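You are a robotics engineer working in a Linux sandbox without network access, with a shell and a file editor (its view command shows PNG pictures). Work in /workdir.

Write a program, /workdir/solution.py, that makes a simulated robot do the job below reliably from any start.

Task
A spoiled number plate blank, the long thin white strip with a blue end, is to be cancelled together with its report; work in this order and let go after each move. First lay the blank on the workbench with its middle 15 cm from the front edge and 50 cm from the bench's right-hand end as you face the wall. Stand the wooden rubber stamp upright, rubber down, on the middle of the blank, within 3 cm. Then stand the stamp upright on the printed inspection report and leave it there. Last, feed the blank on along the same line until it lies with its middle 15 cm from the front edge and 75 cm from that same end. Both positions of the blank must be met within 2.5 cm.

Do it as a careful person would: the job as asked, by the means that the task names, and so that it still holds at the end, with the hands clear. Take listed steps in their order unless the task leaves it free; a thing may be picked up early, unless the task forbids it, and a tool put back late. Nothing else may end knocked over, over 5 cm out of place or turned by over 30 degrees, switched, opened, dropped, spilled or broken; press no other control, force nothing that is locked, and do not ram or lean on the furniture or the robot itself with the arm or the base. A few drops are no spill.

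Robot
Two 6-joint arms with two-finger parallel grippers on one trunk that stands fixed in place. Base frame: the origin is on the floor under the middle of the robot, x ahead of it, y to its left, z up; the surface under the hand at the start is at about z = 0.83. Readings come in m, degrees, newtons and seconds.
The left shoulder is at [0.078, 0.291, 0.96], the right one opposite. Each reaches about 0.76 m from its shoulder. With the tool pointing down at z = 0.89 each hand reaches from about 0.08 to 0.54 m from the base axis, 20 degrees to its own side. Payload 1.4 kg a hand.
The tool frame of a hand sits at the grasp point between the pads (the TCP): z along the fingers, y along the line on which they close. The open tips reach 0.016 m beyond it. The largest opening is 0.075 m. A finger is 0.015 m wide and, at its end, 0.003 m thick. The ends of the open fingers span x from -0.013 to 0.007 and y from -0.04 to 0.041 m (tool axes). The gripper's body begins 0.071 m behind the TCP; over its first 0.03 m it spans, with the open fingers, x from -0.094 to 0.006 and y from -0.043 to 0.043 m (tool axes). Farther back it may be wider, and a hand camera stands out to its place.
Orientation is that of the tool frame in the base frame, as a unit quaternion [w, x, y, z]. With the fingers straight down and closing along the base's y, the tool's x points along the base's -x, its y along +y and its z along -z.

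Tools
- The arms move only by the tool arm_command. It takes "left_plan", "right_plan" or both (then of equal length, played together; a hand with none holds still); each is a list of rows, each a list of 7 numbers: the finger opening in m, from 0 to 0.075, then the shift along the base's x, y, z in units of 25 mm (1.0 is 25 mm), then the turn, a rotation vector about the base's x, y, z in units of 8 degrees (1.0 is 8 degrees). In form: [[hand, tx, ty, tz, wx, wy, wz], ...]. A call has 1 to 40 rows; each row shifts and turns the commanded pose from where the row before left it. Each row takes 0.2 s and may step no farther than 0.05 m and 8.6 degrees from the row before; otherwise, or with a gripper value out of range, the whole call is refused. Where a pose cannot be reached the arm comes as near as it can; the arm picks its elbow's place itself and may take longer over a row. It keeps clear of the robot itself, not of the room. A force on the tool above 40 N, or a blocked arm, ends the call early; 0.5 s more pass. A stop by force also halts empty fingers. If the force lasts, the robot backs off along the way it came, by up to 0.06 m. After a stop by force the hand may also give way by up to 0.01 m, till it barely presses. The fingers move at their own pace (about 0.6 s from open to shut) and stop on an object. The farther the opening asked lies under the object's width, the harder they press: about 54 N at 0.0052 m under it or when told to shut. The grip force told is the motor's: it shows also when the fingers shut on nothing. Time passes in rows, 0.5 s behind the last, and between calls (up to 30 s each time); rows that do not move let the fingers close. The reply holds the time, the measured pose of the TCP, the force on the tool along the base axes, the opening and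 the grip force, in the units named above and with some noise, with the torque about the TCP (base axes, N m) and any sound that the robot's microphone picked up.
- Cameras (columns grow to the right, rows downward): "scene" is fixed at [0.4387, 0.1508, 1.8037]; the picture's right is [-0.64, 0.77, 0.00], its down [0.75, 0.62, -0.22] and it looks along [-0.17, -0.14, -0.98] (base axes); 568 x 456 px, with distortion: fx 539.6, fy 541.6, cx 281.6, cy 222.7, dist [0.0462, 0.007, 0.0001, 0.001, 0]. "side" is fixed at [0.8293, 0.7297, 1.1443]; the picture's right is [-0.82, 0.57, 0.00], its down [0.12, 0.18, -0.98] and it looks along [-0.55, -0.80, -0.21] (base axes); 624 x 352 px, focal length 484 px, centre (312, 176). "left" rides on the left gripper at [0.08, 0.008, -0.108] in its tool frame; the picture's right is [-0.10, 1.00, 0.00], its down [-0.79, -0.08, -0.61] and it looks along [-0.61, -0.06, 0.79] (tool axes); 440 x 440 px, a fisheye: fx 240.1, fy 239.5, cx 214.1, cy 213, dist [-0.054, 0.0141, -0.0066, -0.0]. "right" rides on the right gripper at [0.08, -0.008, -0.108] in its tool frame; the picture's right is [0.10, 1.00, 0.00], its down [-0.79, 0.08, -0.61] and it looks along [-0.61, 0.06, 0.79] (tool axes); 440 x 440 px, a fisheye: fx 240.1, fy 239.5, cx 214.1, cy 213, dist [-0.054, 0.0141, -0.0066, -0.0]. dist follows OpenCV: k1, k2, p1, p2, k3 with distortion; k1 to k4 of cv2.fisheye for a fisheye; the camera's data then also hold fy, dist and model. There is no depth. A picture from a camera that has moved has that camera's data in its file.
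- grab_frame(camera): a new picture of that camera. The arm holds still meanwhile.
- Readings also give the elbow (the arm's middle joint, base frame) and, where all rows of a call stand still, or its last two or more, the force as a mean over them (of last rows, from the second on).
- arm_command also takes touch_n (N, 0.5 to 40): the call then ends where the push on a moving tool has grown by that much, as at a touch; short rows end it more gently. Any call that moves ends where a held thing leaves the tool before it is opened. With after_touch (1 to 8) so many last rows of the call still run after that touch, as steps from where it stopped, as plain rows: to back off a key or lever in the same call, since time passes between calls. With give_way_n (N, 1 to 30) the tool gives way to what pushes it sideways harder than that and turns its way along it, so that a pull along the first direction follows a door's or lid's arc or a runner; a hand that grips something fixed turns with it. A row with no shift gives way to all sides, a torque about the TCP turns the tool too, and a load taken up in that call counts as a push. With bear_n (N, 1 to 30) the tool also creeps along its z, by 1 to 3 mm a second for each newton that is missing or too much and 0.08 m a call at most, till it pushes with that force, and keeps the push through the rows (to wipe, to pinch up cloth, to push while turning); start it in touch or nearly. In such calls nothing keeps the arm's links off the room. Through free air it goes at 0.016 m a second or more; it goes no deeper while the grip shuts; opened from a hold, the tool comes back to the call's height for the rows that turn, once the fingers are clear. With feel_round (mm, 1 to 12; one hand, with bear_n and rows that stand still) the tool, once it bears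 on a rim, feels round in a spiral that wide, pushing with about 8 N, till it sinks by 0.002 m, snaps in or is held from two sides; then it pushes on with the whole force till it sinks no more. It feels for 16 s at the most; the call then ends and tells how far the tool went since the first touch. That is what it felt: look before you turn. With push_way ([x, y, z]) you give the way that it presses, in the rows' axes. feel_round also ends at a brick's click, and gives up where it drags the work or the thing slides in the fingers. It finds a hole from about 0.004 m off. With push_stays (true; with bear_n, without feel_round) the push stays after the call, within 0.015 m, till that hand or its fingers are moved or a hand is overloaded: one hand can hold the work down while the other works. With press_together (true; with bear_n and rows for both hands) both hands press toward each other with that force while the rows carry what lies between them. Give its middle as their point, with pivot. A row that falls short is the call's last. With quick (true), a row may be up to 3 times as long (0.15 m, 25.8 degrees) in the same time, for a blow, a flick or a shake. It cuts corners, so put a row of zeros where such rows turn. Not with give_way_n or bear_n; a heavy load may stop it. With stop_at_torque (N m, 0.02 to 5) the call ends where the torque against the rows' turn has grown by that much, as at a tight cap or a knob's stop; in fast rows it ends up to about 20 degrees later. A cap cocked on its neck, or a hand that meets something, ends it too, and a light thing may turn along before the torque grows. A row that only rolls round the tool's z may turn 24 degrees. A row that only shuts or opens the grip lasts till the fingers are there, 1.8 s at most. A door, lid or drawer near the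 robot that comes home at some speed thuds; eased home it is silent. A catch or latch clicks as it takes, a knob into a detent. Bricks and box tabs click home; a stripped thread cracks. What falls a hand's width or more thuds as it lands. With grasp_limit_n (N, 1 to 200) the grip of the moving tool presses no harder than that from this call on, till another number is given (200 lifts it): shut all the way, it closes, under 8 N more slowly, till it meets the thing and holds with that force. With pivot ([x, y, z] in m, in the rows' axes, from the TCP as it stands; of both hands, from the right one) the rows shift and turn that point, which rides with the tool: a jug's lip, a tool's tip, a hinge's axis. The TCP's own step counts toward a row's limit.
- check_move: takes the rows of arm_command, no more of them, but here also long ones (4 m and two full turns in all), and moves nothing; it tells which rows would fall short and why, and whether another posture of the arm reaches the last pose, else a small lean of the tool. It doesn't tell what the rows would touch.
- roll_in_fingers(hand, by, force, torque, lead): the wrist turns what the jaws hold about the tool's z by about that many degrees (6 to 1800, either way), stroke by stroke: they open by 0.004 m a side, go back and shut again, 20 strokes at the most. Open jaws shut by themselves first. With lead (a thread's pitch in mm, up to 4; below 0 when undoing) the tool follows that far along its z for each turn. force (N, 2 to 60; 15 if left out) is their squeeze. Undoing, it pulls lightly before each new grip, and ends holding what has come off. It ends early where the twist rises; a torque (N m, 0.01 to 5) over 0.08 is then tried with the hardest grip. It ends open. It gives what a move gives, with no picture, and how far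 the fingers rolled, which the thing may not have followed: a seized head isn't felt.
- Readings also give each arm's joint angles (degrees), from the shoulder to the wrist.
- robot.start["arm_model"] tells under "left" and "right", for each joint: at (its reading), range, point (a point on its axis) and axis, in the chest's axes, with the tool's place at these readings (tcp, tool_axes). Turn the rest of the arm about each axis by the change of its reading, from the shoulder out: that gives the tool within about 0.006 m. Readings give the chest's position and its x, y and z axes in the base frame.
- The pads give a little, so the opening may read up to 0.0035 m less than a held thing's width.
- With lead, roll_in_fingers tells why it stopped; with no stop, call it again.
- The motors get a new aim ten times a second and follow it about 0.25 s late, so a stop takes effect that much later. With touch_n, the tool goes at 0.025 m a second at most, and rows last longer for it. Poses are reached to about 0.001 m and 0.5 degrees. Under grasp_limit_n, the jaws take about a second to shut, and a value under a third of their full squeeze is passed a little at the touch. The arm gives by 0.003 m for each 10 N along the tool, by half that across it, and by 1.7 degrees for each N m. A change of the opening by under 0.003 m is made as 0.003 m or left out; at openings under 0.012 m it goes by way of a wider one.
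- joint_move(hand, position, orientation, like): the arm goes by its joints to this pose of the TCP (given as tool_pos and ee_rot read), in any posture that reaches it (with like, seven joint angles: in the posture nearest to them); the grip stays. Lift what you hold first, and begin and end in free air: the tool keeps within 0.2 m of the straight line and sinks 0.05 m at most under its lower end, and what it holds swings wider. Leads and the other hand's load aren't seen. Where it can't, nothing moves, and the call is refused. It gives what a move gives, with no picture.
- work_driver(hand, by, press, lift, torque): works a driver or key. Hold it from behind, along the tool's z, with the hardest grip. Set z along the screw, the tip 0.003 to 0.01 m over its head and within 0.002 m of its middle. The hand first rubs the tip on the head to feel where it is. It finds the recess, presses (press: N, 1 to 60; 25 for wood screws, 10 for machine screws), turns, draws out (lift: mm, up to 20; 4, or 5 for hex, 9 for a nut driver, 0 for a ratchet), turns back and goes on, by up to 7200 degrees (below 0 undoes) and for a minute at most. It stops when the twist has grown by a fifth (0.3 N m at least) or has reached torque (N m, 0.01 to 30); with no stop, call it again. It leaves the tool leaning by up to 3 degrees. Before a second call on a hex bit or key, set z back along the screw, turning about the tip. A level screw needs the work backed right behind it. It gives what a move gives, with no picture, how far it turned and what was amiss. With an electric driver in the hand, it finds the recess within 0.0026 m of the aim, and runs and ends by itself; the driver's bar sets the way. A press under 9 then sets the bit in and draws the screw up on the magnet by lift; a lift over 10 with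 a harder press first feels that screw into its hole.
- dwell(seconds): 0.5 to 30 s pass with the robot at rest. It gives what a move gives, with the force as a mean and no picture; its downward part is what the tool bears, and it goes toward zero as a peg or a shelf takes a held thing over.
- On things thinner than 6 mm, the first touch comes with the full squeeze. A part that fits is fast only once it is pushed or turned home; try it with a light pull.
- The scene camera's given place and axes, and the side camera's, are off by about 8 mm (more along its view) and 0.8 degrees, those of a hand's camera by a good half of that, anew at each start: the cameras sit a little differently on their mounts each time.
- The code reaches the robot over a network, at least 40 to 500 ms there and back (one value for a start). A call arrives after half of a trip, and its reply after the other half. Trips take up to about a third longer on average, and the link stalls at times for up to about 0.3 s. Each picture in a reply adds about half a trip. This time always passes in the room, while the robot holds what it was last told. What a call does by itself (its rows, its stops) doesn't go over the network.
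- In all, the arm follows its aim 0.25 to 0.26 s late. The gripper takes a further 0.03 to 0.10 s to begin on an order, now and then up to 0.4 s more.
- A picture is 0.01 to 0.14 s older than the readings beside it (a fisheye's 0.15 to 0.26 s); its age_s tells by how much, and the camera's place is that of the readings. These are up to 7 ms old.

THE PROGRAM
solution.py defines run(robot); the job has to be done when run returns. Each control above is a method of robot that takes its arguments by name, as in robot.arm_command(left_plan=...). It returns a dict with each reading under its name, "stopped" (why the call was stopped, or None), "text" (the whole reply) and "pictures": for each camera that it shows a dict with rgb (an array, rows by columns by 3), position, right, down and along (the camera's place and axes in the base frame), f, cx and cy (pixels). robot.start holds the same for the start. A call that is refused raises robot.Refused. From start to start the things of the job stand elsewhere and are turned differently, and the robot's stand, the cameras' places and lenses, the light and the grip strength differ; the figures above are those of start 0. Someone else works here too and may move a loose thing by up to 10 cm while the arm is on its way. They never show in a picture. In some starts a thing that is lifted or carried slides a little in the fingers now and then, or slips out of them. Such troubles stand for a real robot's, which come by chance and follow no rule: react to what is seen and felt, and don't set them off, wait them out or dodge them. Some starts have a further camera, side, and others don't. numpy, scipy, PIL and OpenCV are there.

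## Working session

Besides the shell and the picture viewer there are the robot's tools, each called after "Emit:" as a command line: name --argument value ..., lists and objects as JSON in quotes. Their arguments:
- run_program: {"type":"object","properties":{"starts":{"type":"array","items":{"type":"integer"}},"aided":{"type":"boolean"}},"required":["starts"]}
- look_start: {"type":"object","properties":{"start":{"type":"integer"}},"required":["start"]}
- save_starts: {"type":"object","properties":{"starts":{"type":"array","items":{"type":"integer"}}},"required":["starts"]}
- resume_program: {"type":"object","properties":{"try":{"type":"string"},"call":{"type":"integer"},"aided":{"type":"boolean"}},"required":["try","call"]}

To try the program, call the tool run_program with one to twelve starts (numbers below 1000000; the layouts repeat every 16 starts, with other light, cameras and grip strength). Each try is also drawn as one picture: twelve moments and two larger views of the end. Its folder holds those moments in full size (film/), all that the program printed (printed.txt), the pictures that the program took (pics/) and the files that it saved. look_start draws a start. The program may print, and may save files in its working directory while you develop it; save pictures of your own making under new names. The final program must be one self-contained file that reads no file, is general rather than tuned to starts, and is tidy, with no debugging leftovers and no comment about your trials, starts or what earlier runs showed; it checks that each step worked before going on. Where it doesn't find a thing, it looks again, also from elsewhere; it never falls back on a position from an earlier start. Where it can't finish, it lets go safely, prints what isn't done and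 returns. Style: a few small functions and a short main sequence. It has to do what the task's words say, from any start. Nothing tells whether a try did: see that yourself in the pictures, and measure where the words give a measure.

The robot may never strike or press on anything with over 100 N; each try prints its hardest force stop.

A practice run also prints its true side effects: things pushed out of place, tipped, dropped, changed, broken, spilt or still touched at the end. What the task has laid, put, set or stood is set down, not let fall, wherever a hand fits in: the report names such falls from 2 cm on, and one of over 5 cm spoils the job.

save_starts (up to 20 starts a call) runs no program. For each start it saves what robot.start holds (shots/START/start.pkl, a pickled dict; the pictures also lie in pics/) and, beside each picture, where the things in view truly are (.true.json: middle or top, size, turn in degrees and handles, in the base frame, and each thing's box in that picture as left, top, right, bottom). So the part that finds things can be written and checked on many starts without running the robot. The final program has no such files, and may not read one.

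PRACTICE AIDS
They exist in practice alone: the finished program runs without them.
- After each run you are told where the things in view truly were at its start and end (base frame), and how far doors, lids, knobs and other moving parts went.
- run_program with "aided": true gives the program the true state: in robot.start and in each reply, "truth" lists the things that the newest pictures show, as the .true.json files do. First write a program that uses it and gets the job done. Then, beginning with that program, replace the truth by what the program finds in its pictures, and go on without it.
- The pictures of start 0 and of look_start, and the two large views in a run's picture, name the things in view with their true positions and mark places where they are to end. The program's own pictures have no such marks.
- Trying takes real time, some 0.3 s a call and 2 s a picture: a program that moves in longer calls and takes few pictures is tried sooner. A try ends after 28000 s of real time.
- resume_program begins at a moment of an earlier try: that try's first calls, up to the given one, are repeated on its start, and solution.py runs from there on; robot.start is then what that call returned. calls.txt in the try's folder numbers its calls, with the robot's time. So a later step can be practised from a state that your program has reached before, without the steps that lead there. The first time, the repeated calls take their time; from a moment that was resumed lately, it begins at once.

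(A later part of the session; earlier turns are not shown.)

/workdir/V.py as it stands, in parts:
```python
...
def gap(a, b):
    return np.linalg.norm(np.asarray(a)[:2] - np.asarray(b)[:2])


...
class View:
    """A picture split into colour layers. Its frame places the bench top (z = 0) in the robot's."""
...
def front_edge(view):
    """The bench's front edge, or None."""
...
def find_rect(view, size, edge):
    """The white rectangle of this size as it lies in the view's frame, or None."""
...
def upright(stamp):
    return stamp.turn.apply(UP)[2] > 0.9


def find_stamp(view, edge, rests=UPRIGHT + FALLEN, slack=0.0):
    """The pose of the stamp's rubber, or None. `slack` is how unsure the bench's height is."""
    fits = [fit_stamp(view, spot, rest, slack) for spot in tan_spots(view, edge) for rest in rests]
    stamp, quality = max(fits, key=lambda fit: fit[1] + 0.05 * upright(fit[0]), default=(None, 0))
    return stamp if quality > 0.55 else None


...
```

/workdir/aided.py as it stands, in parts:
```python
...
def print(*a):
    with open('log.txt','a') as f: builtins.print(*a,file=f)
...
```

Emit:
run_program --starts '[75,76,77,78,79,80,81,82,83,84,85,86]' --aided false

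```text
start 75: the program ran to its end; ended at 176 s after 144 calls; force stops 0; side effects: none; picture: runs/018_start75/film.png
truly, at the start (base frame, m): plate blank middle [0.369, -0.077, 0.831], turned -90.0 degrees; workbench top top [0.655, 0.1, 0.83], turned -90.0 degrees; rubber stamp middle [0.638, 0.259, 0.869], turned -90.0 degrees; report sheet middle [0.68, -0.12, 0.83], its own corners [[0.572, -0.267, 0.83], [0.782, -0.27, 0.831], [0.788, 0.026, 0.831], [0.578, 0.03, 0.83]], 100% lying open; workbench drawer lock middle [0.332, 0.172, 0.69], turned to 90.0 degrees (shut 0.0, open 90.0); pen middle [0.595, 0.15, 0.834], turned -85.0 degrees; workbench right drawer middle [0.51, -0.125, 0.654], slid to 0.0 (shut 0.0, open 0.44); car key middle [0.646, -0.333, 0.837], turned -10.0 degrees; computer power key middle [0.642, -0.445, 0.989], slid to -0.0 (shut 0.0, open 0.004)
truly, at the end (base frame, m): plate blank middle [0.445, 0.054, 0.831], turned -90.0 degrees; workbench top top [0.655, 0.1, 0.83], turned -90.0 degrees; rubber stamp middle [0.682, -0.117, 0.869], turned -137.0 degrees; report sheet middle [0.68, -0.12, 0.83], its own corners [[0.572, -0.267, 0.83], [0.782, -0.27, 0.831], [0.788, 0.027, 0.831], [0.578, 0.03, 0.83]], 100% lying open; computer power key middle [0.642, -0.445, 0.989], slid to -0.0 (shut 0.0, open 0.004); socket middle [0.62, -0.57, 0.849], turned -90.0 degrees; tread gauge middle [0.614, 0.61, 0.836], turned -60.0 degrees; socket middle [0.62, -0.63, 0.849], turned -70.0 degrees; car key middle [0.646, -0.333, 0.837], turned -10.0 degrees
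truly, parts that move: workbench drawer lock turns from 0 (shut) to 90 (open) degrees: 90 at the start, 90 to 90 on the way, 90 at the end; workbench right drawer slides from 0 (shut) to 440 (open) mm: 0 at the start, 0 to 0 on the way, 0 at the end; computer power key slides from 0 (shut) to 4 (open) mm: -0 at the start, -0 to -0 on the way, -0 at the end; workbench left drawer slides from 0 (shut) to 440 (open) mm: 0 at the start, 0 to 0 on the way, 0 at the end; workbench right door turns from 0 (shut) to 105 (open) degrees: 0 at the start, 0 to 0 on the way, 0 at the end; sanitiser pump slides from 0 (shut) to 13 (open) mm: -0 at the start, -0 to -0 on the way, -0 at the end; remote power key slides from 0 (shut) to 4 (open) mm: -0 at the start, -0 to -0 on the way, -0 at the end
Done.

start 76: the program ran to its end; ended at 217 s after 131 calls; force stops 0; side effects: none; picture: runs/018_start76/film.png
truly, at the start (base frame, m): plate blank middle [0.435, -0.041, 0.831], turned -90.0 degrees; workbench top top [0.655, 0.15, 0.83], turned -90.0 degrees; rubber stamp middle [0.505, 0.251, 0.869], turned -90.0 degrees; report sheet middle [0.68, -0.07, 0.83], its own corners [[0.572, -0.217, 0.83], [0.782, -0.22, 0.831], [0.788, 0.077, 0.831], [0.578, 0.08, 0.83]], 100% lying open; workbench drawer lock middle [0.332, 0.222, 0.69], turned to 90.0 degrees (shut 0.0, open 90.0); pen middle [0.595, 0.2, 0.834], turned -85.0 degrees; computer power key middle [0.642, -0.395, 0.989], slid to -0.0 (shut 0.0, open 0.004); socket middle [0.62, -0.52, 0.849], turned -90.0 degrees; socket middle [0.62, -0.58, 0.849], turned -70.0 degrees; diagnostic adapter middle [0.69, 0.22, 0.855], turned -82.0 degrees; socket middle [0.68, -0.52, 0.849], turned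 -50.0 degrees; workbench right drawer middle [0.51, -0.075, 0.654], slid to 0.0 (shut 0.0, open 0.44)
truly, at the end (base frame, m): plate blank middle [0.444, 0.106, 0.831], turned -91.0 degrees; workbench top top [0.655, 0.15, 0.83], turned -90.0 degrees; rubber stamp middle [0.679, -0.07, 0.869], turned -133.0 degrees; report sheet middle [0.68, -0.07, 0.83], its own corners [[0.573, -0.217, 0.83], [0.782, -0.22, 0.831], [0.788, 0.077, 0.831], [0.578, 0.08, 0.83]], 100% lying open; computer power key middle [0.642, -0.395, 0.989], slid to -0.0 (shut 0.0, open 0.004); socket middle [0.62, -0.52, 0.849], turned -90.0 degrees; socket middle [0.62, -0.58, 0.849], turned -70.0 degrees
truly, parts that move: workbench drawer lock turns from 0 (shut) to 90 (open) degrees: 90 at the start, 90 to 90 on the way, 90 at the end; computer power key slides from 0 (shut) to 4 (open) mm: -0 at the start, -0 to -0 on the way, -0 at the end; workbench right drawer slides from 0 (shut) to 440 (open) mm: 0 at the start, 0 to 0 on the way, 0 at the end; workbench left drawer slides from 0 (shut) to 440 (open) mm: 0 at the start, 0 to 0 on the way, 0 at the end; sanitiser pump slides from 0 (shut) to 13 (open) mm: -0 at the start, -0 to -0 on the way, -0 at the end; remote power key slides from 0 (shut) to 4 (open) mm: -0 at the start, -0 to -0 on the way, -0 at the end
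Done.

start 77: the program ran to its end; ended at 155 s after 126 calls; force stops 0; side effects: none; picture: runs/018_start77/film.png
truly, at the start (base frame, m): plate blank middle [0.416, 0.059, 0.831], turned -90.0 degrees; workbench top top [0.655, 0.15, 0.83], turned -90.0 degrees; rubber stamp middle [0.537, 0.205, 0.869], turned -90.0 degrees; report sheet middle [0.68, -0.07, 0.83], its own corners [[0.572, -0.217, 0.83], [0.782, -0.22, 0.831], [0.788, 0.076, 0.831], [0.578, 0.08, 0.83]], 100% lying open; workbench drawer lock middle [0.332, 0.222, 0.69], turned to 90.0 degrees (shut 0.0, open 90.0); pen middle [0.595, 0.2, 0.834], turned -85.0 degrees; workbench right drawer middle [0.51, -0.075, 0.654], slid to 0.0 (shut 0.0, open 0.44); car key middle [0.646, -0.283, 0.837], turned -10.0 degrees; computer power key middle [0.642, -0.395, 0.989], slid to -0.0 (shut 0.0, open 0.004); diagnostic adapter middle [0.69, 0.22, 0.855], turned -82.0 degrees
truly, at the end (base frame, m): plate blank middle [0.443, 0.104, 0.831], turned -90.0 degrees; workbench top top [0.655, 0.15, 0.83], turned -90.0 degrees; rubber stamp middle [0.676, -0.066, 0.869], turned -127.0 degrees; report sheet middle [0.68, -0.07, 0.83], its own corners [[0.572, -0.217, 0.83], [0.782, -0.22, 0.831], [0.788, 0.077, 0.831], [0.578, 0.08, 0.83]], 100% lying open; computer power key middle [0.642, -0.395, 0.989], slid to -0.0 (shut 0.0, open 0.004); valve cap middle [-0.05, 0.635, 0.842], turned -90.0 degrees; socket middle [0.62, -0.52, 0.849], turned -90.0 degrees; socket middle [0.62, -0.58, 0.849], turned -70.0 degrees
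truly, parts that move: workbench drawer lock turns from 0 (shut) to 90 (open) degrees: 90 at the start, 90 to 90 on the way, 90 at the end; workbench right drawer slides from 0 (shut) to 440 (open) mm: 0 at the start, 0 to 0 on the way, 0 at the end; computer power key slides from 0 (shut) to 4 (open) mm: -0 at the start, -0 to -0 on the way, -0 at the end; workbench left drawer slides from 0 (shut) to 440 (open) mm: 0 at the start, 0 to 0 on the way, 0 at the end; sanitiser pump slides from 0 (shut) to 13 (open) mm: -0 at the start, -0 to -0 on the way, -0 at the end; remote power key slides from 0 (shut) to 4 (open) mm: -0 at the start, -0 to -0 on the way, -0 at the end
Done.

start 78: the program ran to its end; ended at 138 s after 102 calls; force stops 0; side effects: none; picture: runs/018_start78/film.png
truly, at the start (base frame, m): plate blank middle [0.418, -0.173, 0.831], turned -90.0 degrees; workbench top top [0.705, 0.1, 0.83], turned -90.0 degrees; rubber stamp middle [0.487, 0.267, 0.869], turned -90.0 degrees; report sheet middle [0.73, -0.12, 0.83], its own corners [[0.622, -0.267, 0.83], [0.832, -0.27, 0.831], [0.838, 0.026, 0.831], [0.628, 0.03, 0.83]], 100% lying open; workbench drawer lock middle [0.382, 0.172, 0.69], turned to 90.0 degrees (shut 0.0, open 90.0); pen middle [0.645, 0.15, 0.834], turned -85.0 degrees; computer power key middle [0.692, -0.445, 0.989], slid to -0.0 (shut 0.0, open 0.004)
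truly, at the end (base frame, m): plate blank middle [0.493, 0.045, 0.831], turned -90.0 degrees; workbench top top [0.705, 0.1, 0.83], turned -90.0 degrees; rubber stamp middle [0.708, -0.133, 0.869], turned -133.0 degrees; report sheet middle [0.729, -0.12, 0.83], its own corners [[0.622, -0.266, 0.83], [0.832, -0.27, 0.831], [0.837, 0.027, 0.831], [0.627, 0.031, 0.83]], 100% lying open; knee pad middle [0.17, 0.775, 0.855]; computer power key middle [0.692, -0.445, 0.989], slid to -0.0 (shut 0.0, open 0.004); spanner middle [0.102, 0.603, 0.644], turned -2.0 degrees
truly, parts that move: workbench drawer lock turns from 0 (shut) to 90 (open) degrees: 90 at the start, 90 to 90 on the way, 90 at the end; computer power key slides from 0 (shut) to 4 (open) mm: -0 at the start, -0 to -0 on the way, -0 at the end; workbench right drawer slides from 0 (shut) to 440 (open) mm: 0 at the start, 0 to 0 on the way, 0 at the end; workbench right door turns from 0 (shut) to 105 (open) degrees: 0 at the start, 0 to 0 on the way, 0 at the end; sanitiser pump slides from 0 (shut) to 13 (open) mm: -0 at the start, -0 to -0 on the way, -0 at the end; remote power key slides from 0 (shut) to 4 (open) mm: -0 at the start, -0 to -0 on the way, -0 at the end
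Done.

start 79: the program ran to its end; ended at 178 s after 125 calls; force stops 0; side effects: none; picture: runs/018_start79/film.png
truly, at the start (base frame, m): plate blank middle [0.472, -0.108, 0.831], turned -90.0 degrees; workbench top top [0.705, 0.1, 0.83], turned -90.0 degrees; rubber stamp middle [0.638, 0.297, 0.869], turned -90.0 degrees; report sheet middle [0.73, -0.12, 0.83], its own corners [[0.622, -0.267, 0.83], [0.832, -0.27, 0.831], [0.838, 0.026, 0.831], [0.628, 0.03, 0.83]], 100% lying open; workbench drawer lock middle [0.382, 0.172, 0.69], turned to 90.0 degrees (shut 0.0, open 90.0); pen middle [0.645, 0.15, 0.834], turned -85.0 degrees; workbench right drawer middle [0.56, -0.125, 0.654], slid to 0.0 (shut 0.0, open 0.44)
truly, at the end (base frame, m): plate blank middle [0.489, 0.058, 0.831], turned -90.0 degrees; workbench top top [0.705, 0.1, 0.83], turned -90.0 degrees; rubber stamp middle [0.698, -0.132, 0.869], turned -138.0 degrees; report sheet middle [0.73, -0.12, 0.83], its own corners [[0.622, -0.267, 0.83], [0.832, -0.27, 0.831], [0.838, 0.026, 0.831], [0.628, 0.03, 0.83]], 100% lying open; knee pad middle [0.17, 0.775, 0.855]; computer power key middle [0.692, -0.445, 0.989], slid to -0.0 (shut 0.0, open 0.004); spanner middle [0.102, 0.603, 0.644], turned -2.0 degrees; socket middle [0.67, -0.57, 0.849], turned -90.0 degrees
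truly, parts that move: workbench drawer lock turns from 0 (shut) to 90 (open) degrees: 90 at the start, 90 to 90 on the way, 90 at the end; workbench right drawer slides from 0 (shut) to 440 (open) mm: 0 at the start, 0 to 0 on the way, 0 at the end; computer power key slides from 0 (shut) to 4 (open) mm: -0 at the start, -0 to -0 on the way, -0 at the end; sanitiser pump slides from 0 (shut) to 13 (open) mm: -0 at the start, -0 to -0 on the way, -0 at the end; workbench left drawer slides from 0 (shut) to 440 (open) mm: 0 at the start, 0 to 0 on the way, 0 at the end; remote power key slides from 0 (shut) to 4 (open) mm: -0 at the start, -0 to -0 on the way, -0 at the end
Done.

start 80: the program ran to its end; ended at 176 s after 107 calls; force stops 0; side effects: none; picture: runs/018_start80/film.png
truly, at the start (base frame, m): plate blank middle [0.378, -0.01, 0.831], turned -90.0 degrees; workbench top top [0.655, 0.1, 0.83], turned -90.0 degrees; rubber stamp middle [0.384, 0.311, 0.869], turned -90.0 degrees; report sheet middle [0.68, -0.12, 0.83], its own corners [[0.572, -0.267, 0.83], [0.782, -0.27, 0.831], [0.788, 0.026, 0.831], [0.578, 0.03, 0.83]], 100% lying open; workbench drawer lock middle [0.332, 0.172, 0.69], turned to 90.0 degrees (shut 0.0, open 90.0); pen middle [0.595, 0.15, 0.834], turned -85.0 degrees; workbench right drawer middle [0.51, -0.125, 0.654], slid to 0.0 (shut 0.0, open 0.44); diagnostic adapter middle [0.69, 0.17, 0.855], turned -82.0 degrees; car key middle [0.646, -0.333, 0.837], turned -10.0 degrees
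truly, at the end (base frame, m): plate blank middle [0.443, 0.055, 0.831], turned -91.0 degrees; workbench top top [0.655, 0.1, 0.83], turned -90.0 degrees; rubber stamp middle [0.679, -0.107, 0.869], turned -139.0 degrees; report sheet middle [0.68, -0.12, 0.83], its own corners [[0.572, -0.267, 0.83], [0.782, -0.27, 0.831], [0.788, 0.027, 0.831], [0.578, 0.03, 0.83]], 100% lying open; computer power key middle [0.642, -0.445, 0.989], slid to -0.0 (shut 0.0, open 0.004); socket middle [0.62, -0.57, 0.849], turned -90.0 degrees; socket middle [0.62, -0.63, 0.849], turned -70.0 degrees
truly, parts that move: workbench drawer lock turns from 0 (shut) to 90 (open) degrees: 90 at the start, 90 to 90 on the way, 90 at the end; workbench right drawer slides from 0 (shut) to 440 (open) mm: 0 at the start, 0 to 0 on the way, 0 at the end; computer power key slides from 0 (shut) to 4 (open) mm: -0 at the start, -0 to -0 on the way, -0 at the end; workbench left drawer slides from 0 (shut) to 440 (open) mm: 0 at the start, 0 to 0 on the way, 0 at the end; workbench right door turns from 0 (shut) to 105 (open) degrees: 0 at the start, 0 to 0 on the way, 0 at the end; sanitiser pump slides from 0 (shut) to 13 (open) mm: -0 at the start, -0 to -0 on the way, -0 at the end
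Done.

start 81: the program ran to its end; ended at 160 s after 105 calls; force stops 0; side effects: none; picture: runs/018_start81/film.png
truly, at the start (base frame, m): plate blank middle [0.528, -0.04, 0.831], turned -90.0 degrees; workbench top top [0.705, 0.15, 0.83], turned -90.0 degrees; rubber stamp middle [0.522, 0.398, 0.869], turned -90.0 degrees; report sheet middle [0.73, -0.07, 0.83], its own corners [[0.622, -0.217, 0.83], [0.832, -0.22, 0.831], [0.838, 0.076, 0.831], [0.628, 0.08, 0.83]], 100% lying open; workbench drawer lock middle [0.382, 0.222, 0.69], turned to 90.0 degrees (shut 0.0, open 90.0); pen middle [0.645, 0.2, 0.834], turned -85.0 degrees; workbench right drawer middle [0.56, -0.075, 0.654], slid to 0.0 (shut 0.0, open 0.44)
truly, at the end (base frame, m): plate blank middle [0.489, 0.099, 0.831], turned -90.0 degrees; workbench top top [0.705, 0.15, 0.83], turned -90.0 degrees; rubber stamp middle [0.692, -0.083, 0.869], turned -147.0 degrees; report sheet middle [0.73, -0.07, 0.83], its own corners [[0.622, -0.217, 0.83], [0.832, -0.22, 0.831], [0.838, 0.076, 0.831], [0.628, 0.08, 0.83]], 100% lying open; computer power key middle [0.692, -0.395, 0.989], slid to -0.0 (shut 0.0, open 0.004); socket middle [0.67, -0.52, 0.849], turned -90.0 degrees
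truly, parts that move: workbench drawer lock turns from 0 (shut) to 90 (open) degrees: 90 at the start, 90 to 90 on the way, 90 at the end; workbench right drawer slides from 0 (shut) to 440 (open) mm: 0 at the start, 0 to 0 on the way, 0 at the end; computer power key slides from 0 (shut) to 4 (open) mm: -0 at the start, -0 to -0 on the way, -0 at the end; sanitiser pump slides from 0 (shut) to 13 (open) mm: -0 at the start, -0 to -0 on the way, -0 at the end; remote power key slides from 0 (shut) to 4 (open) mm: -0 at the start, -0 to -0 on the way, -0 at the end
Done.

start 82: the program ran to its end; ended at 134 s after 104 calls; force stops 0; side effects: none; picture: runs/018_start82/film.png
truly, at the start (base frame, m): plate blank middle [0.391, -0.062, 0.831], turned -90.0 degrees; workbench top top [0.605, 0.1, 0.83], turned -90.0 degrees; rubber stamp middle [0.457, 0.275, 0.869], turned -90.0 degrees; report sheet middle [0.63, -0.12, 0.83], its own corners [[0.522, -0.267, 0.83], [0.732, -0.27, 0.831], [0.738, 0.026, 0.831], [0.528, 0.03, 0.83]], 100% lying open; workbench drawer lock middle [0.282, 0.172, 0.69], turned to 90.0 degrees (shut 0.0, open 90.0); pen middle [0.545, 0.15, 0.834], turned -85.0 degrees; workbench right drawer middle [0.46, -0.125, 0.654], slid to 0.0 (shut 0.0, open 0.44); car key middle [0.596, -0.333, 0.837], turned -10.0 degrees; diagnostic adapter middle [0.64, 0.17, 0.855], turned -82.0 degrees; computer power key middle [0.592, -0.445, 0.989], slid to -0.0 (shut 0.0, open 0.004)
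truly, at the end (base frame, m): plate blank middle [0.391, 0.05, 0.831], turned -90.0 degrees; workbench top top [0.605, 0.1, 0.83], turned -90.0 degrees; rubber stamp middle [0.633, -0.12, 0.869], turned -142.0 degrees; report sheet middle [0.63, -0.12, 0.83], its own corners [[0.523, -0.267, 0.83], [0.733, -0.27, 0.831], [0.738, 0.027, 0.831], [0.528, 0.03, 0.83]], 100% lying open; computer power key middle [0.592, -0.445, 0.989], slid to -0.0 (shut 0.0, open 0.004); socket middle [0.57, -0.57, 0.849], turned -90.0 degrees; tread gauge middle [0.564, 0.61, 0.836], turned -60.0 degrees; socket middle [0.57, -0.63, 0.849], turned -70.0 degrees; car key middle [0.596, -0.333, 0.837], turned -10.0 degrees; socket middle [0.63, -0.57, 0.849], turned -50.0 degrees; socket middle [0.63, -0.63, 0.849], turned -30.0 degrees; small computer middle [0.7, -0.445, 0.99], turned -90.0 degrees; remote control middle [0.67, 0.47, 0.838], turned -90.0 degrees
truly, parts that move: workbench drawer lock turns from 0 (shut) to 90 (open) degrees: 90 at the start, 90 to 90 on the way, 90 at the end; workbench right drawer slides from 0 (shut) to 440 (open) mm: 0 at the start, 0 to 0 on the way, 0 at the end; computer power key slides from 0 (shut) to 4 (open) mm: -0 at the start, -0 to -0 on the way, -0 at the end; workbench left drawer slides from 0 (shut) to 440 (open) mm: 0 at the start, 0 to 0 on the way, 0 at the end; sanitiser pump slides from 0 (shut) to 13 (open) mm: -0 at the start, -0 to -0 on the way, -0 at the end; remote power key slides from 0 (shut) to 4 (open) mm: -0 at the start, -0 to -0 on the way, -0 at the end
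Done.

start 83: the program ran to its end; ended at 134 s after 106 calls; force stops 0; side effects: none; picture: runs/018_start83/film.png
truly, at the start (base frame, m): plate blank middle [0.472, -0.074, 0.831], turned -90.0 degrees; workbench top top [0.655, 0.15, 0.83], turned -90.0 degrees; rubber stamp middle [0.511, 0.258, 0.869], turned -90.0 degrees; report sheet middle [0.68, -0.07, 0.83], its own corners [[0.572, -0.217, 0.83], [0.782, -0.22, 0.831], [0.788, 0.076, 0.831], [0.578, 0.08, 0.83]], 100% lying open; workbench drawer lock middle [0.332, 0.222, 0.69], turned to 90.0 degrees (shut 0.0, open 90.0); pen middle [0.595, 0.2, 0.834], turned -85.0 degrees; computer power key middle [0.642, -0.395, 0.989], slid to -0.0 (shut 0.0, open 0.004); socket middle [0.62, -0.52, 0.849], turned -90.0 degrees; socket middle [0.62, -0.58, 0.849], turned -70.0 degrees; diagnostic adapter middle [0.69, 0.22, 0.855], turned -82.0 degrees
truly, at the end (base frame, m): plate blank middle [0.443, 0.099, 0.831], turned -90.0 degrees; workbench top top [0.655, 0.15, 0.83], turned -90.0 degrees; rubber stamp middle [0.675, -0.07, 0.869], turned -132.0 degrees; report sheet middle [0.68, -0.07, 0.83], its own corners [[0.572, -0.217, 0.83], [0.782, -0.22, 0.831], [0.788, 0.077, 0.831], [0.578, 0.08, 0.83]], 100% lying open; computer power key middle [0.642, -0.395, 0.989], slid to -0.0 (shut 0.0, open 0.004); socket middle [0.62, -0.52, 0.849], turned -90.0 degrees; socket middle [0.62, -0.58, 0.849], turned -70.0 degrees; socket middle [0.68, -0.52, 0.849], turned -50.0 degrees
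truly, parts that move: workbench drawer lock turns from 0 (shut) to 90 (open) degrees: 90 at the start, 90 to 90 on the way, 90 at the end; computer power key slides from 0 (shut) to 4 (open) mm: -0 at the start, -0 to -0 on the way, -0 at the end; workbench left drawer slides from 0 (shut) to 440 (open) mm: 0 at the start, 0 to 0 on the way, 0 at the end; workbench right drawer slides from 0 (shut) to 440 (open) mm: 0 at the start, 0 to 0 on the way, 0 at the end; sanitiser pump slides from 0 (shut) to 13 (open) mm: -0 at the start, -0 to -0 on the way, -0 at the end; remote power key slides from 0 (shut) to 4 (open) mm: -0 at the start, -0 to -0 on the way, -0 at the end
Done.

start 84: the program ran to its end; ended at 219 s after 151 calls; force stops 0; side effects: none; picture: runs/018_start84/film.png
truly, at the start (base frame, m): plate blank middle [0.405, -0.027, 0.831], turned -90.0 degrees; workbench top top [0.655, 0.1, 0.83], turned -90.0 degrees; rubber stamp middle [0.533, 0.205, 0.869], turned -90.0 degrees; report sheet middle [0.68, -0.12, 0.83], its own corners [[0.572, -0.267, 0.83], [0.782, -0.27, 0.831], [0.788, 0.026, 0.831], [0.578, 0.03, 0.83]], 100% lying open; workbench drawer lock middle [0.332, 0.172, 0.69], turned to 90.0 degrees (shut 0.0, open 90.0); pen middle [0.595, 0.15, 0.834], turned -85.0 degrees; workbench right drawer middle [0.51, -0.125, 0.654], slid to 0.0 (shut 0.0, open 0.44); car key middle [0.646, -0.333, 0.837], turned -10.0 degrees
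truly, at the end (base frame, m): plate blank middle [0.443, 0.051, 0.831], turned -90.0 degrees; workbench top top [0.655, 0.1, 0.83], turned -90.0 degrees; rubber stamp middle [0.677, -0.122, 0.869], turned -131.0 degrees; report sheet middle [0.68, -0.12, 0.83], its own corners [[0.572, -0.267, 0.83], [0.782, -0.27, 0.831], [0.787, 0.027, 0.831], [0.578, 0.03, 0.83]], 100% lying open; socket middle [0.62, -0.57, 0.849], turned -90.0 degrees; tread gauge middle [0.614, 0.61, 0.836], turned -60.0 degrees; socket middle [0.62, -0.63, 0.849], turned -70.0 degrees
truly, parts that move: workbench drawer lock turns from 0 (shut) to 90 (open) degrees: 90 at the start, 90 to 90 on the way, 90 at the end; workbench right drawer slides from 0 (shut) to 440 (open) mm: 0 at the start, 0 to 0 on the way, 0 at the end; computer power key slides from 0 (shut) to 4 (open) mm: -0 at the start, -0 to -0 on the way, -0 at the end; workbench left drawer slides from 0 (shut) to 440 (open) mm: 0 at the start, 0 to 0 on the way, 0 at the end; sanitiser pump slides from 0 (shut) to 13 (open) mm: -0 at the start, -0 to -0 on the way, -0 at the end; remote power key slides from 0 (shut) to 4 (open) mm: -0 at the start, -0 to -0 on the way, -0 at the end
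Done.

start 85: the program ran to its end; ended at 181 s after 147 calls; force stops 0; side effects: none; picture: runs/018_start85/film.png
truly, at the start (base frame, m): plate blank middle [0.494, -0.041, 0.831], turned -90.0 degrees; workbench top top [0.705, 0.1, 0.83], turned -90.0 degrees; rubber stamp middle [0.507, 0.326, 0.869], turned -90.0 degrees; report sheet middle [0.73, -0.12, 0.83], its own corners [[0.622, -0.267, 0.83], [0.832, -0.27, 0.831], [0.838, 0.026, 0.831], [0.628, 0.03, 0.83]], 100% lying open; workbench drawer lock middle [0.382, 0.172, 0.69], turned to 90.0 degrees (shut 0.0, open 90.0); pen middle [0.645, 0.15, 0.834], turned -85.0 degrees; computer power key middle [0.692, -0.445, 0.989], slid to -0.0 (shut 0.0, open 0.004); socket middle [0.67, -0.57, 0.849], turned -90.0 degrees; diagnostic adapter middle [0.74, 0.17, 0.855], turned -82.0 degrees
truly, at the end (base frame, m): plate blank middle [0.49, 0.05, 0.831], turned -90.0 degrees; workbench top top [0.705, 0.1, 0.83], turned -90.0 degrees; rubber stamp middle [0.698, -0.134, 0.869], turned -142.0 degrees; report sheet middle [0.73, -0.12, 0.83], its own corners [[0.623, -0.267, 0.83], [0.833, -0.27, 0.831], [0.838, 0.027, 0.831], [0.628, 0.03, 0.83]], 100% lying open; knee pad middle [0.17, 0.775, 0.855]; socket middle [0.67, -0.57, 0.849], turned -90.0 degrees
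truly, parts that move: workbench drawer lock turns from 0 (shut) to 90 (open) degrees: 90 at the start, 90 to 90 on the way, 90 at the end; computer power key slides from 0 (shut) to 4 (open) mm: -0 at the start, -0 to -0 on the way, -0 at the end; workbench right drawer slides from 0 (shut) to 440 (open) mm: 0 at the start, 0 to 0 on the way, 0 at the end; sanitiser pump slides from 0 (shut) to 13 (open) mm: -0 at the start, -0 to -0 on the way, -0 at the end; remote power key slides from 0 (shut) to 4 (open) mm: -0 at the start, -0 to -0 on the way, -0 at the end; workbench right door turns from 0 (shut) to 105 (open) degrees: 0 at the start, 0 to 0 on the way, 0 at the end
Done.

start 86: the program ran to its end; ended at 202 s after 127 calls; force stops 0; side effects: none; picture: runs/018_start86/film.png
truly, at the start (base frame, m): plate blank middle [0.546, -0.118, 0.831], turned -90.0 degrees; workbench top top [0.705, 0.1, 0.83], turned -90.0 degrees; rubber stamp middle [0.603, 0.258, 0.869], turned -90.0 degrees; report sheet middle [0.73, -0.12, 0.83], its own corners [[0.622, -0.267, 0.83], [0.832, -0.27, 0.831], [0.838, 0.026, 0.831], [0.628, 0.03, 0.83]], 100% lying open; workbench drawer lock middle [0.382, 0.172, 0.69], turned to 90.0 degrees (shut 0.0, open 90.0); pen middle [0.645, 0.15, 0.834], turned -85.0 degrees; computer power key middle [0.692, -0.445, 0.989], slid to -0.0 (shut 0.0, open 0.004)
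truly, at the end (base frame, m): plate blank middle [0.497, 0.058, 0.831], turned -91.0 degrees; workbench top top [0.705, 0.1, 0.83], turned -90.0 degrees; rubber stamp middle [0.712, -0.124, 0.869], turned -128.0 degrees; report sheet middle [0.73, -0.12, 0.83], its own corners [[0.623, -0.266, 0.83], [0.833, -0.27, 0.831], [0.838, 0.027, 0.831], [0.628, 0.031, 0.83]], 100% lying open; knee pad middle [0.17, 0.775, 0.855]; computer power key middle [0.692, -0.445, 0.989], slid to -0.0 (shut 0.0, open 0.004)
truly, parts that move: workbench drawer lock turns from 0 (shut) to 90 (open) degrees: 90 at the start, 90 to 90 on the way, 90 at the end; computer power key slides from 0 (shut) to 4 (open) mm: -0 at the start, -0 to -0 on the way, -0 at the end; workbench right drawer slides from 0 (shut) to 440 (open) mm: 0 at the start, 0 to 0 on the way, 0 at the end; sanitiser pump slides from 0 (shut) to 13 (open) mm: -0 at the start, -0 to -0 on the way, -0 at the end; remote power key slides from 0 (shut) to 4 (open) mm: -0 at the start, -0 to -0 on the way, -0 at the end
Done.
```

```bash
cd /workdir && ls runs/018_start75 runs/018_start75/film; ls runs/018_start75/pics | wc -l; cat runs/018_start84/calls.txt | cut -c1-170 | head -160
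```

```text
runs/018_start75:
calls.txt
film
film.png
pics
printed.txt
solution.py

runs/018_start75/film:
00_0s.png
01_8s.png
02_30s.png
03_40s.png
04_59s.png
05_71s.png
06_100s.png
07_108s.png
08_130s.png
09_147s.png
10_176s.png
11_176s.png
86
1 0.2 s grab_frame
2 1.1 s grab_frame
3 4.7 s arm_command
4 5.0 s grab_frame
5 5.5 s grab_frame
6 6.2 s grab_frame
7 8.7 s arm_command
8 8.9 s grab_frame
9 11.2 s arm_command
10 11.5 s grab_frame
11 14.6 s arm_command
12 15.8 s arm_command
13 16.1 s grab_frame
14 16.6 s grab_frame
15 18.2 s arm_command
16 19.6 s arm_command
17 21.0 s arm_command
18 22.4 s arm_command
19 24.6 s arm_command
20 26.8 s arm_command
21 28.0 s arm_command
22 29.6 s arm_command
23 31.2 s arm_command
24 32.7 s arm_command
25 36.3 s arm_command
26 36.7 s grab_frame
27 37.3 s grab_frame
28 39.6 s arm_command
29 39.9 s grab_frame
30 42.2 s arm_command
31 42.5 s grab_frame
32 46.5 s arm_command
33 47.6 s arm_command
34 47.9 s grab_frame
35 48.4 s grab_frame
36 50.0 s arm_command
37 51.4 s arm_command
38 52.8 s arm_command
39 54.2 s arm_command
40 55.2 s arm_command
41 56.5 s arm_command
42 57.4 s arm_command
43 58.4 s arm_command
44 59.5 s arm_command
45 60.4 s arm_command
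46 61.5 s arm_command
47 62.5 s arm_command
48 63.5 s arm_command
49 64.5 s arm_command
50 66.5 s arm_command
51 67.9 s arm_command
52 69.3 s arm_command
53 73.1 s arm_command
54 73.4 s grab_frame
55 74.0 s grab_frame
56 74.6 s grab_frame
57 78.9 s arm_command
58 79.2 s grab_frame
59 81.9 s arm_command
60 82.2 s grab_frame
61 82.7 s check_move
62 84.5 s arm_command
63 85.5 s arm_command
64 85.8 s grab_frame
65 88.1 s arm_command
66 89.1 s arm_command
67 91.9 s arm_command
68 93.4 s arm_command
69 94.6 s arm_command
70 98.2 s arm_command
71 104.4 s arm_command
72 105.4 s arm_command
73 107.3 s arm_command
74 108.4 s arm_command
75 109.8 s arm_command
76 111.6 s arm_command
77 116.2 s arm_command
78 116.5 s grab_frame
79 117.2 s grab_frame
80 118.3 s grab_frame
81 118.9 s grab_frame
82 122.6 s arm_command
83 122.9 s grab_frame
84 124.7 s arm_command
85 125.0 s grab_frame
86 125.5 s check_move
87 127.5 s arm_command
88 128.7 s arm_command
89 128.9 s grab_frame
90 132.0 s arm_command
91 133.0 s arm_command
92 135.8 s arm_command
93 137.1 s arm_command
94 138.1 s arm_command
95 139.1 s arm_command
96 143.3 s arm_command
97 144.3 s arm_command
98 146.1 s arm_command
99 147.3 s arm_command
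100 148.4 s arm_command
101 149.8 s arm_command
102 151.6 s arm_command
103 152.6 s arm_command
104 156.0 s arm_command
105 156.3 s grab_frame
106 156.9 s grab_frame
107 158.1 s grab_frame
108 162.0 s arm_command
109 163.3 s arm_command
110 163.6 s grab_frame
111 164.0 s grab_frame
112 165.6 s arm_command
113 167.0 s arm_command
114 168.4 s arm_command
115 169.8 s arm_command
116 170.9 s arm_command
117 173.1 s arm_command
118 175.3 s arm_command
119 177.5 s arm_command
120 178.9 s arm_command
121 180.7 s arm_command
122 182.1 s arm_command
123 183.5 s arm_command
124 186.5 s arm_command
125 186.8 s grab_frame
126 189.9 s arm_command
127 191.1 s arm_command
128 191.4 s grab_frame
129 191.9 s grab_frame
130 193.5 s arm_command
131 194.9 s arm_command
132 196.3 s arm_command
133 197.5 s arm_command
134 198.7 s arm_command
135 199.9 s arm_command
136 201.3 s arm_command
137 202.3 s arm_command
138 203.4 s arm_command
139 204.4 s arm_command
140 205.4 s arm_command
141 206.4 s arm_command
142 207.3 s arm_command
143 208.3 s arm_command
144 209.4 s arm_command
145 211.2 s arm_command
146 212.6 s arm_command
147 214.0 s arm_command
148 217.1 s arm_command
149 217.4 s grab_frame
150 218.0 s grab_frame
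151 218.7 s grab_frame
```

View /workdir/runs/018_start84/film.png

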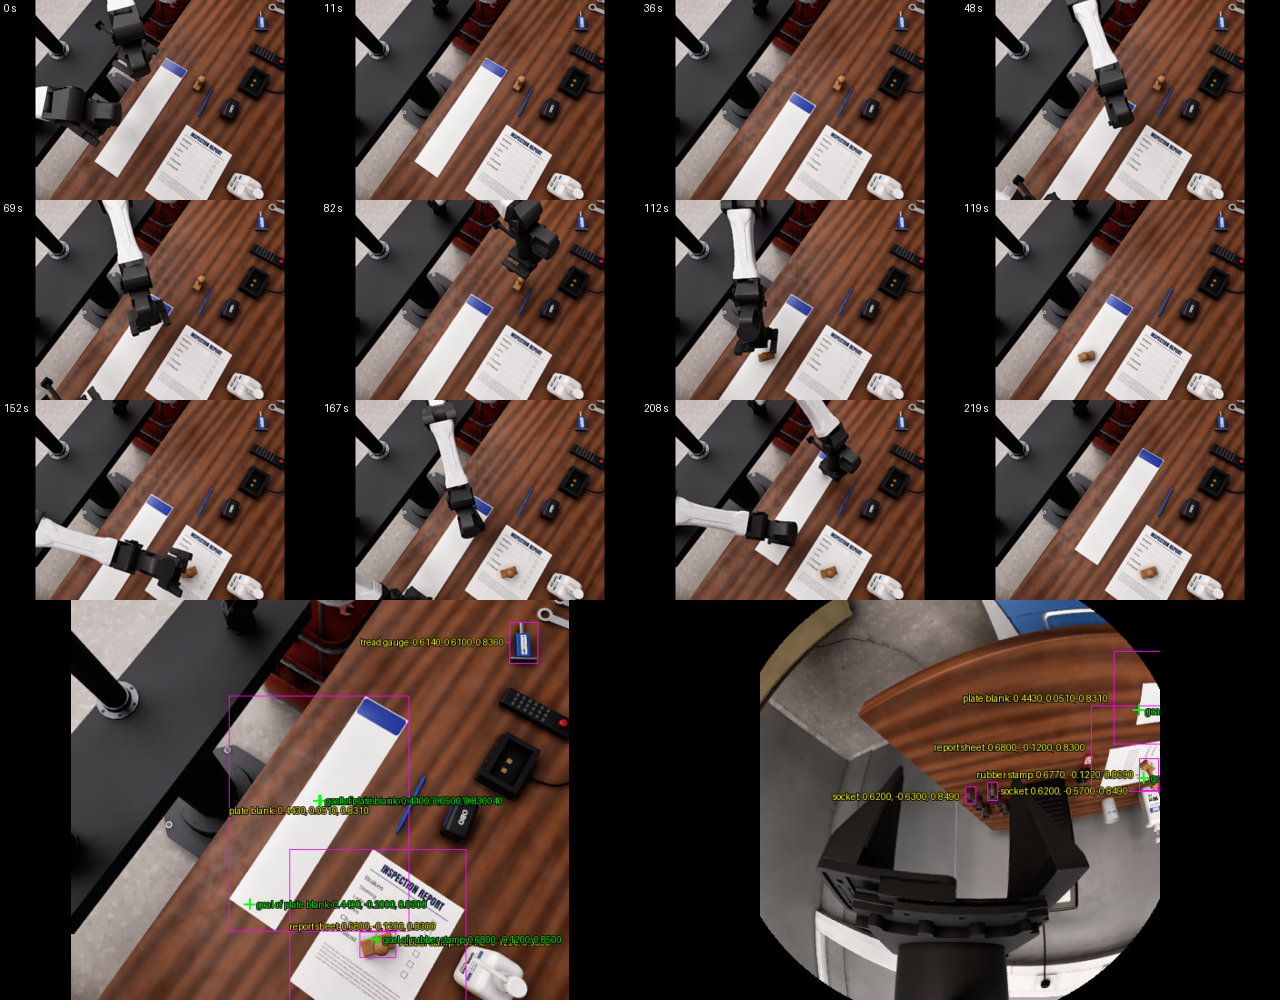

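```bash
cd /workdir && ls runs/018_start84/pics | head -80 | tr '\n' ' '; echo; cat runs/018_start84/printed.txt | head; cat runs/018_start84/pics/$(ls runs/018_start84/pics | grep scene.json | head -1); cat /tmp/place.py | head -40
```

```text
000_left.json 000_left.png 000_right.json 000_right.png 000_scene.json 000_scene.png 000_side.json 000_side.png 001_left.json 001_left.png 002_right.json 002_right.png 004_scene.json 004_scene.png 005_scene.json 005_scene.png 006_scene.json 006_scene.png 008_right.json 008_right.png 010_scene.json 010_scene.png 013_left.json 013_left.png 014_right.json 014_right.png 030_scene.json 030_scene.png 031_scene.json 031_scene.png 033_right.json 033_right.png 035_scene.json 035_scene.png 039_left.json 039_left.png 040_right.json 040_right.png 063_scene.json 063_scene.png 064_scene.json 064_scene.png 065_scene.json 065_scene.png 067_left.json 067_left.png 070_left.json 070_left.png 074_left.json 074_left.png 092_scene.json 092_scene.png 093_scene.json 093_scene.png 094_scene.json 094_scene.png 095_scene.json 095_scene.png 097_right.json 097_right.png 099_right.json 099_right.png 104_right.json 104_right.png 123_scene.json 123_scene.png 124_scene.json 124_scene.png 125_scene.json 125_scene.png 128_left.json 128_left.png 129_right.json 129_right.png 145_scene.json 145_scene.png 148_left.json 148_left.png 149_right.json 149_right.png 
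Done.
{"position": [0.555, -0.1275, 1.7207], "right": [0.8373, 0.5468, 0.0], "down": [0.5304, -0.8122, -0.243], "along": [-0.1329, 0.2035, -0.97], "f": 497.3, "cx": 281.6, "cy": 222.7, "fy": 499.0, "dist": [0.0462, 0.007, 0.0001, 0.001, 0], "model": "radial", "age_s": 0.043}import re,sys,glob,numpy as np
np.set_printoptions(suppress=True,precision=0,linewidth=200)
vec=lambda s:[np.array([float(x) for x in m.replace(',',' ').split()]) for m in re.findall(r'\[([^\[\]]*)\]',s)]
for d in sorted(sum([glob.glob(f'runs/{r}_start*') for r in sys.argv[1:]],[])):
    L=open(d+'/log.txt').read().splitlines(); loc=reg=None
    for i,l in enumerate(L):
        if l.startswith('locate'): loc=vec(l)
        if l.startswith('register') and 'View' in l: reg=vec(l)[0]
        if l.startswith('choose_lean'): lean=l.split()[2]
        if l.startswith('carry_stamp'):
            nxt=next(x for x in L[i:] if x.startswith('find_stamp')); s=vec(nxt)
            held=[x for x in L[max(0,i-14):i] if ' w 0.03' in x or ' w 0.029' in x]
            if not held or len(s)<3 or len(loc)<2: continue
            a=vec(held[-1]); tcp=a[0]+a[1]/1000
            print(d[5:],held[-1].split()[0],'lean',lean,'target',loc[1][:2]*100,'scene err',(loc[0]-loc[1][:2])*1000,'reg',reg,'tcp-stamp',(tcp[:2]-s[2][:2])*1000,'tcp-aimed',(tcp[:2]-loc[0])*1000-reg[:2],'MISS',(s[2][:2]-loc[1][:2])*1000,'stamp-rect scene err',(s[0][:2]-loc[0]-s[2][:2]+loc[1][:2])*1000)
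```

```bash
cd /workdir && cat > /tmp/mid.py <<'E'
import sys,glob,json,numpy as np
from PIL import Image
sys.path.insert(0,'/workdir')
import V
np.set_printoptions(suppress=True,precision=1)
# start: bench top xy, blank at start, blank at end
T={75:((.655,.1),(.369,-.077),(.445,.054)),76:((.655,.15),(.435,-.041),(.444,.106)),77:((.655,.15),(.416,.059),(.443,.104)),
78:((.705,.1),(.418,-.173),(.493,.045)),79:((.705,.1),(.472,-.108),(.489,.058)),80:((.655,.1),(.378,-.01),(.443,.055)),
81:((.705,.15),(.528,-.04),(.489,.099)),82:((.605,.1),(.391,-.062),(.391,.05)),83:((.655,.15),(.472,-.074),(.443,.099)),
84:((.655,.1),(.405,-.027),(.443,.051)),85:((.705,.1),(.494,-.041),(.49,.05)),86:((.705,.1),(.546,-.118),(.497,.058))}
def load(p):
    d=json.load(open(p[:-4]+'.json')); d={k:(np.array(v) if isinstance(v,list) else v) for k,v in d.items()}
    d['rgb']=np.array(Image.open(p).convert('RGB')); return V.View(d)
c=lambda p: complex(p[0],p[1])
for s,(top,b0,b1) in T.items():
    ps=sorted(glob.glob(f'runs/018_start{s}/pics/*_scene.png'))[1:]
    vs=[load(p) for p in ps]; edge=V.front_edge(vs[0])
    bl=[V.find_rect(v,V.BLANK,edge) for v in vs]; rep=V.find_rect(vs[-1],V.REPORT,edge)
    meas=np.array([c(bl[0].centre),c(bl[-1].centre),c(rep.centre)]); true=np.array([c(b0),c(b1),c((top[0]+.025,top[1]-.22))])
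    A=np.c_[meas,np.ones(3)]; k=np.linalg.lstsq(A,true,rcond=None)[0]; res=np.abs(A@k-true).max()
    g1=c((top[0]-.215,top[1]-.3)); g2=c((top[0]-.215,top[1]-.05))
    out=None; seq=[]
    for p,v,b in zip(ps,vs,bl):
        st=V.find_stamp(v,edge)
        if b is None or st is None: seq.append('?'); continue
        d=V.gap(st.place,b.centre)
        tag=('B' if d<.05 else 'R' if V.gap(st.place,rep.centre)<.1 else 's')+('' if V.upright(st) else '!')
        seq.append(tag)
        if d<.05 and out is None: out=(abs(k[0]*c(b.centre)+k[1]-g1)*1000,d*1000)
    print(s,'first place off %.0f mm, stamp off middle %.0f mm'%out,'| last place off %.0f mm'%(abs(c(b1)-g2)*1000),'| fit %.0f mm'%(res*1000),''.join(seq))
E
python3 /tmp/mid.py
```

```text
75 first place off 7 mm, stamp off middle 7 mm | last place off 6 mm | fit 0 mm ssssssssssBBBBRRRRRRR
76 first place off 11 mm, stamp off middle 5 mm | last place off 7 mm | fit 1 mm ssssssssssBBBBRRRRRR
77 first place off 2 mm, stamp off middle 4 mm | last place off 5 mm | fit 0 mm ssssssssssBBBBRRRRRR
78 first place off 5 mm, stamp off middle 5 mm | last place off 6 mm | fit 0 mm sssssssssBBBBRRRRRR
79 first place off 10 mm, stamp off middle 1 mm | last place off 8 mm | fit 0 mm sssssssssBBBBRRRRRRR
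80 first place off 11 mm, stamp off middle 2 mm | last place off 6 mm | fit 0 mm sssssssssBBBBRRRRRR
81 first place off 2 mm, stamp off middle 4 mm | last place off 1 mm | fit 0 mm sssssssssBBBBRRRRRR
82 first place off 3 mm, stamp off middle 10 mm | last place off 1 mm | fit 0 mm sssssssssBBBBRRRRRR
83 first place off 11 mm, stamp off middle 7 mm | last place off 3 mm | fit 0 mm sssssssssBBBBRRRRRR
84 first place off 1 mm, stamp off middle 8 mm | last place off 3 mm | fit 0 mm ssssssssssBBBBRRRRRRR
85 first place off 10 mm, stamp off middle 12 mm | last place off 0 mm | fit 0 mm ssssssssssBBBBRRRRRRR
86 first place off 5 mm, stamp off middle 5 mm | last place off 11 mm | fit 0 mm ssssssssssBBBBRRRRRR
```

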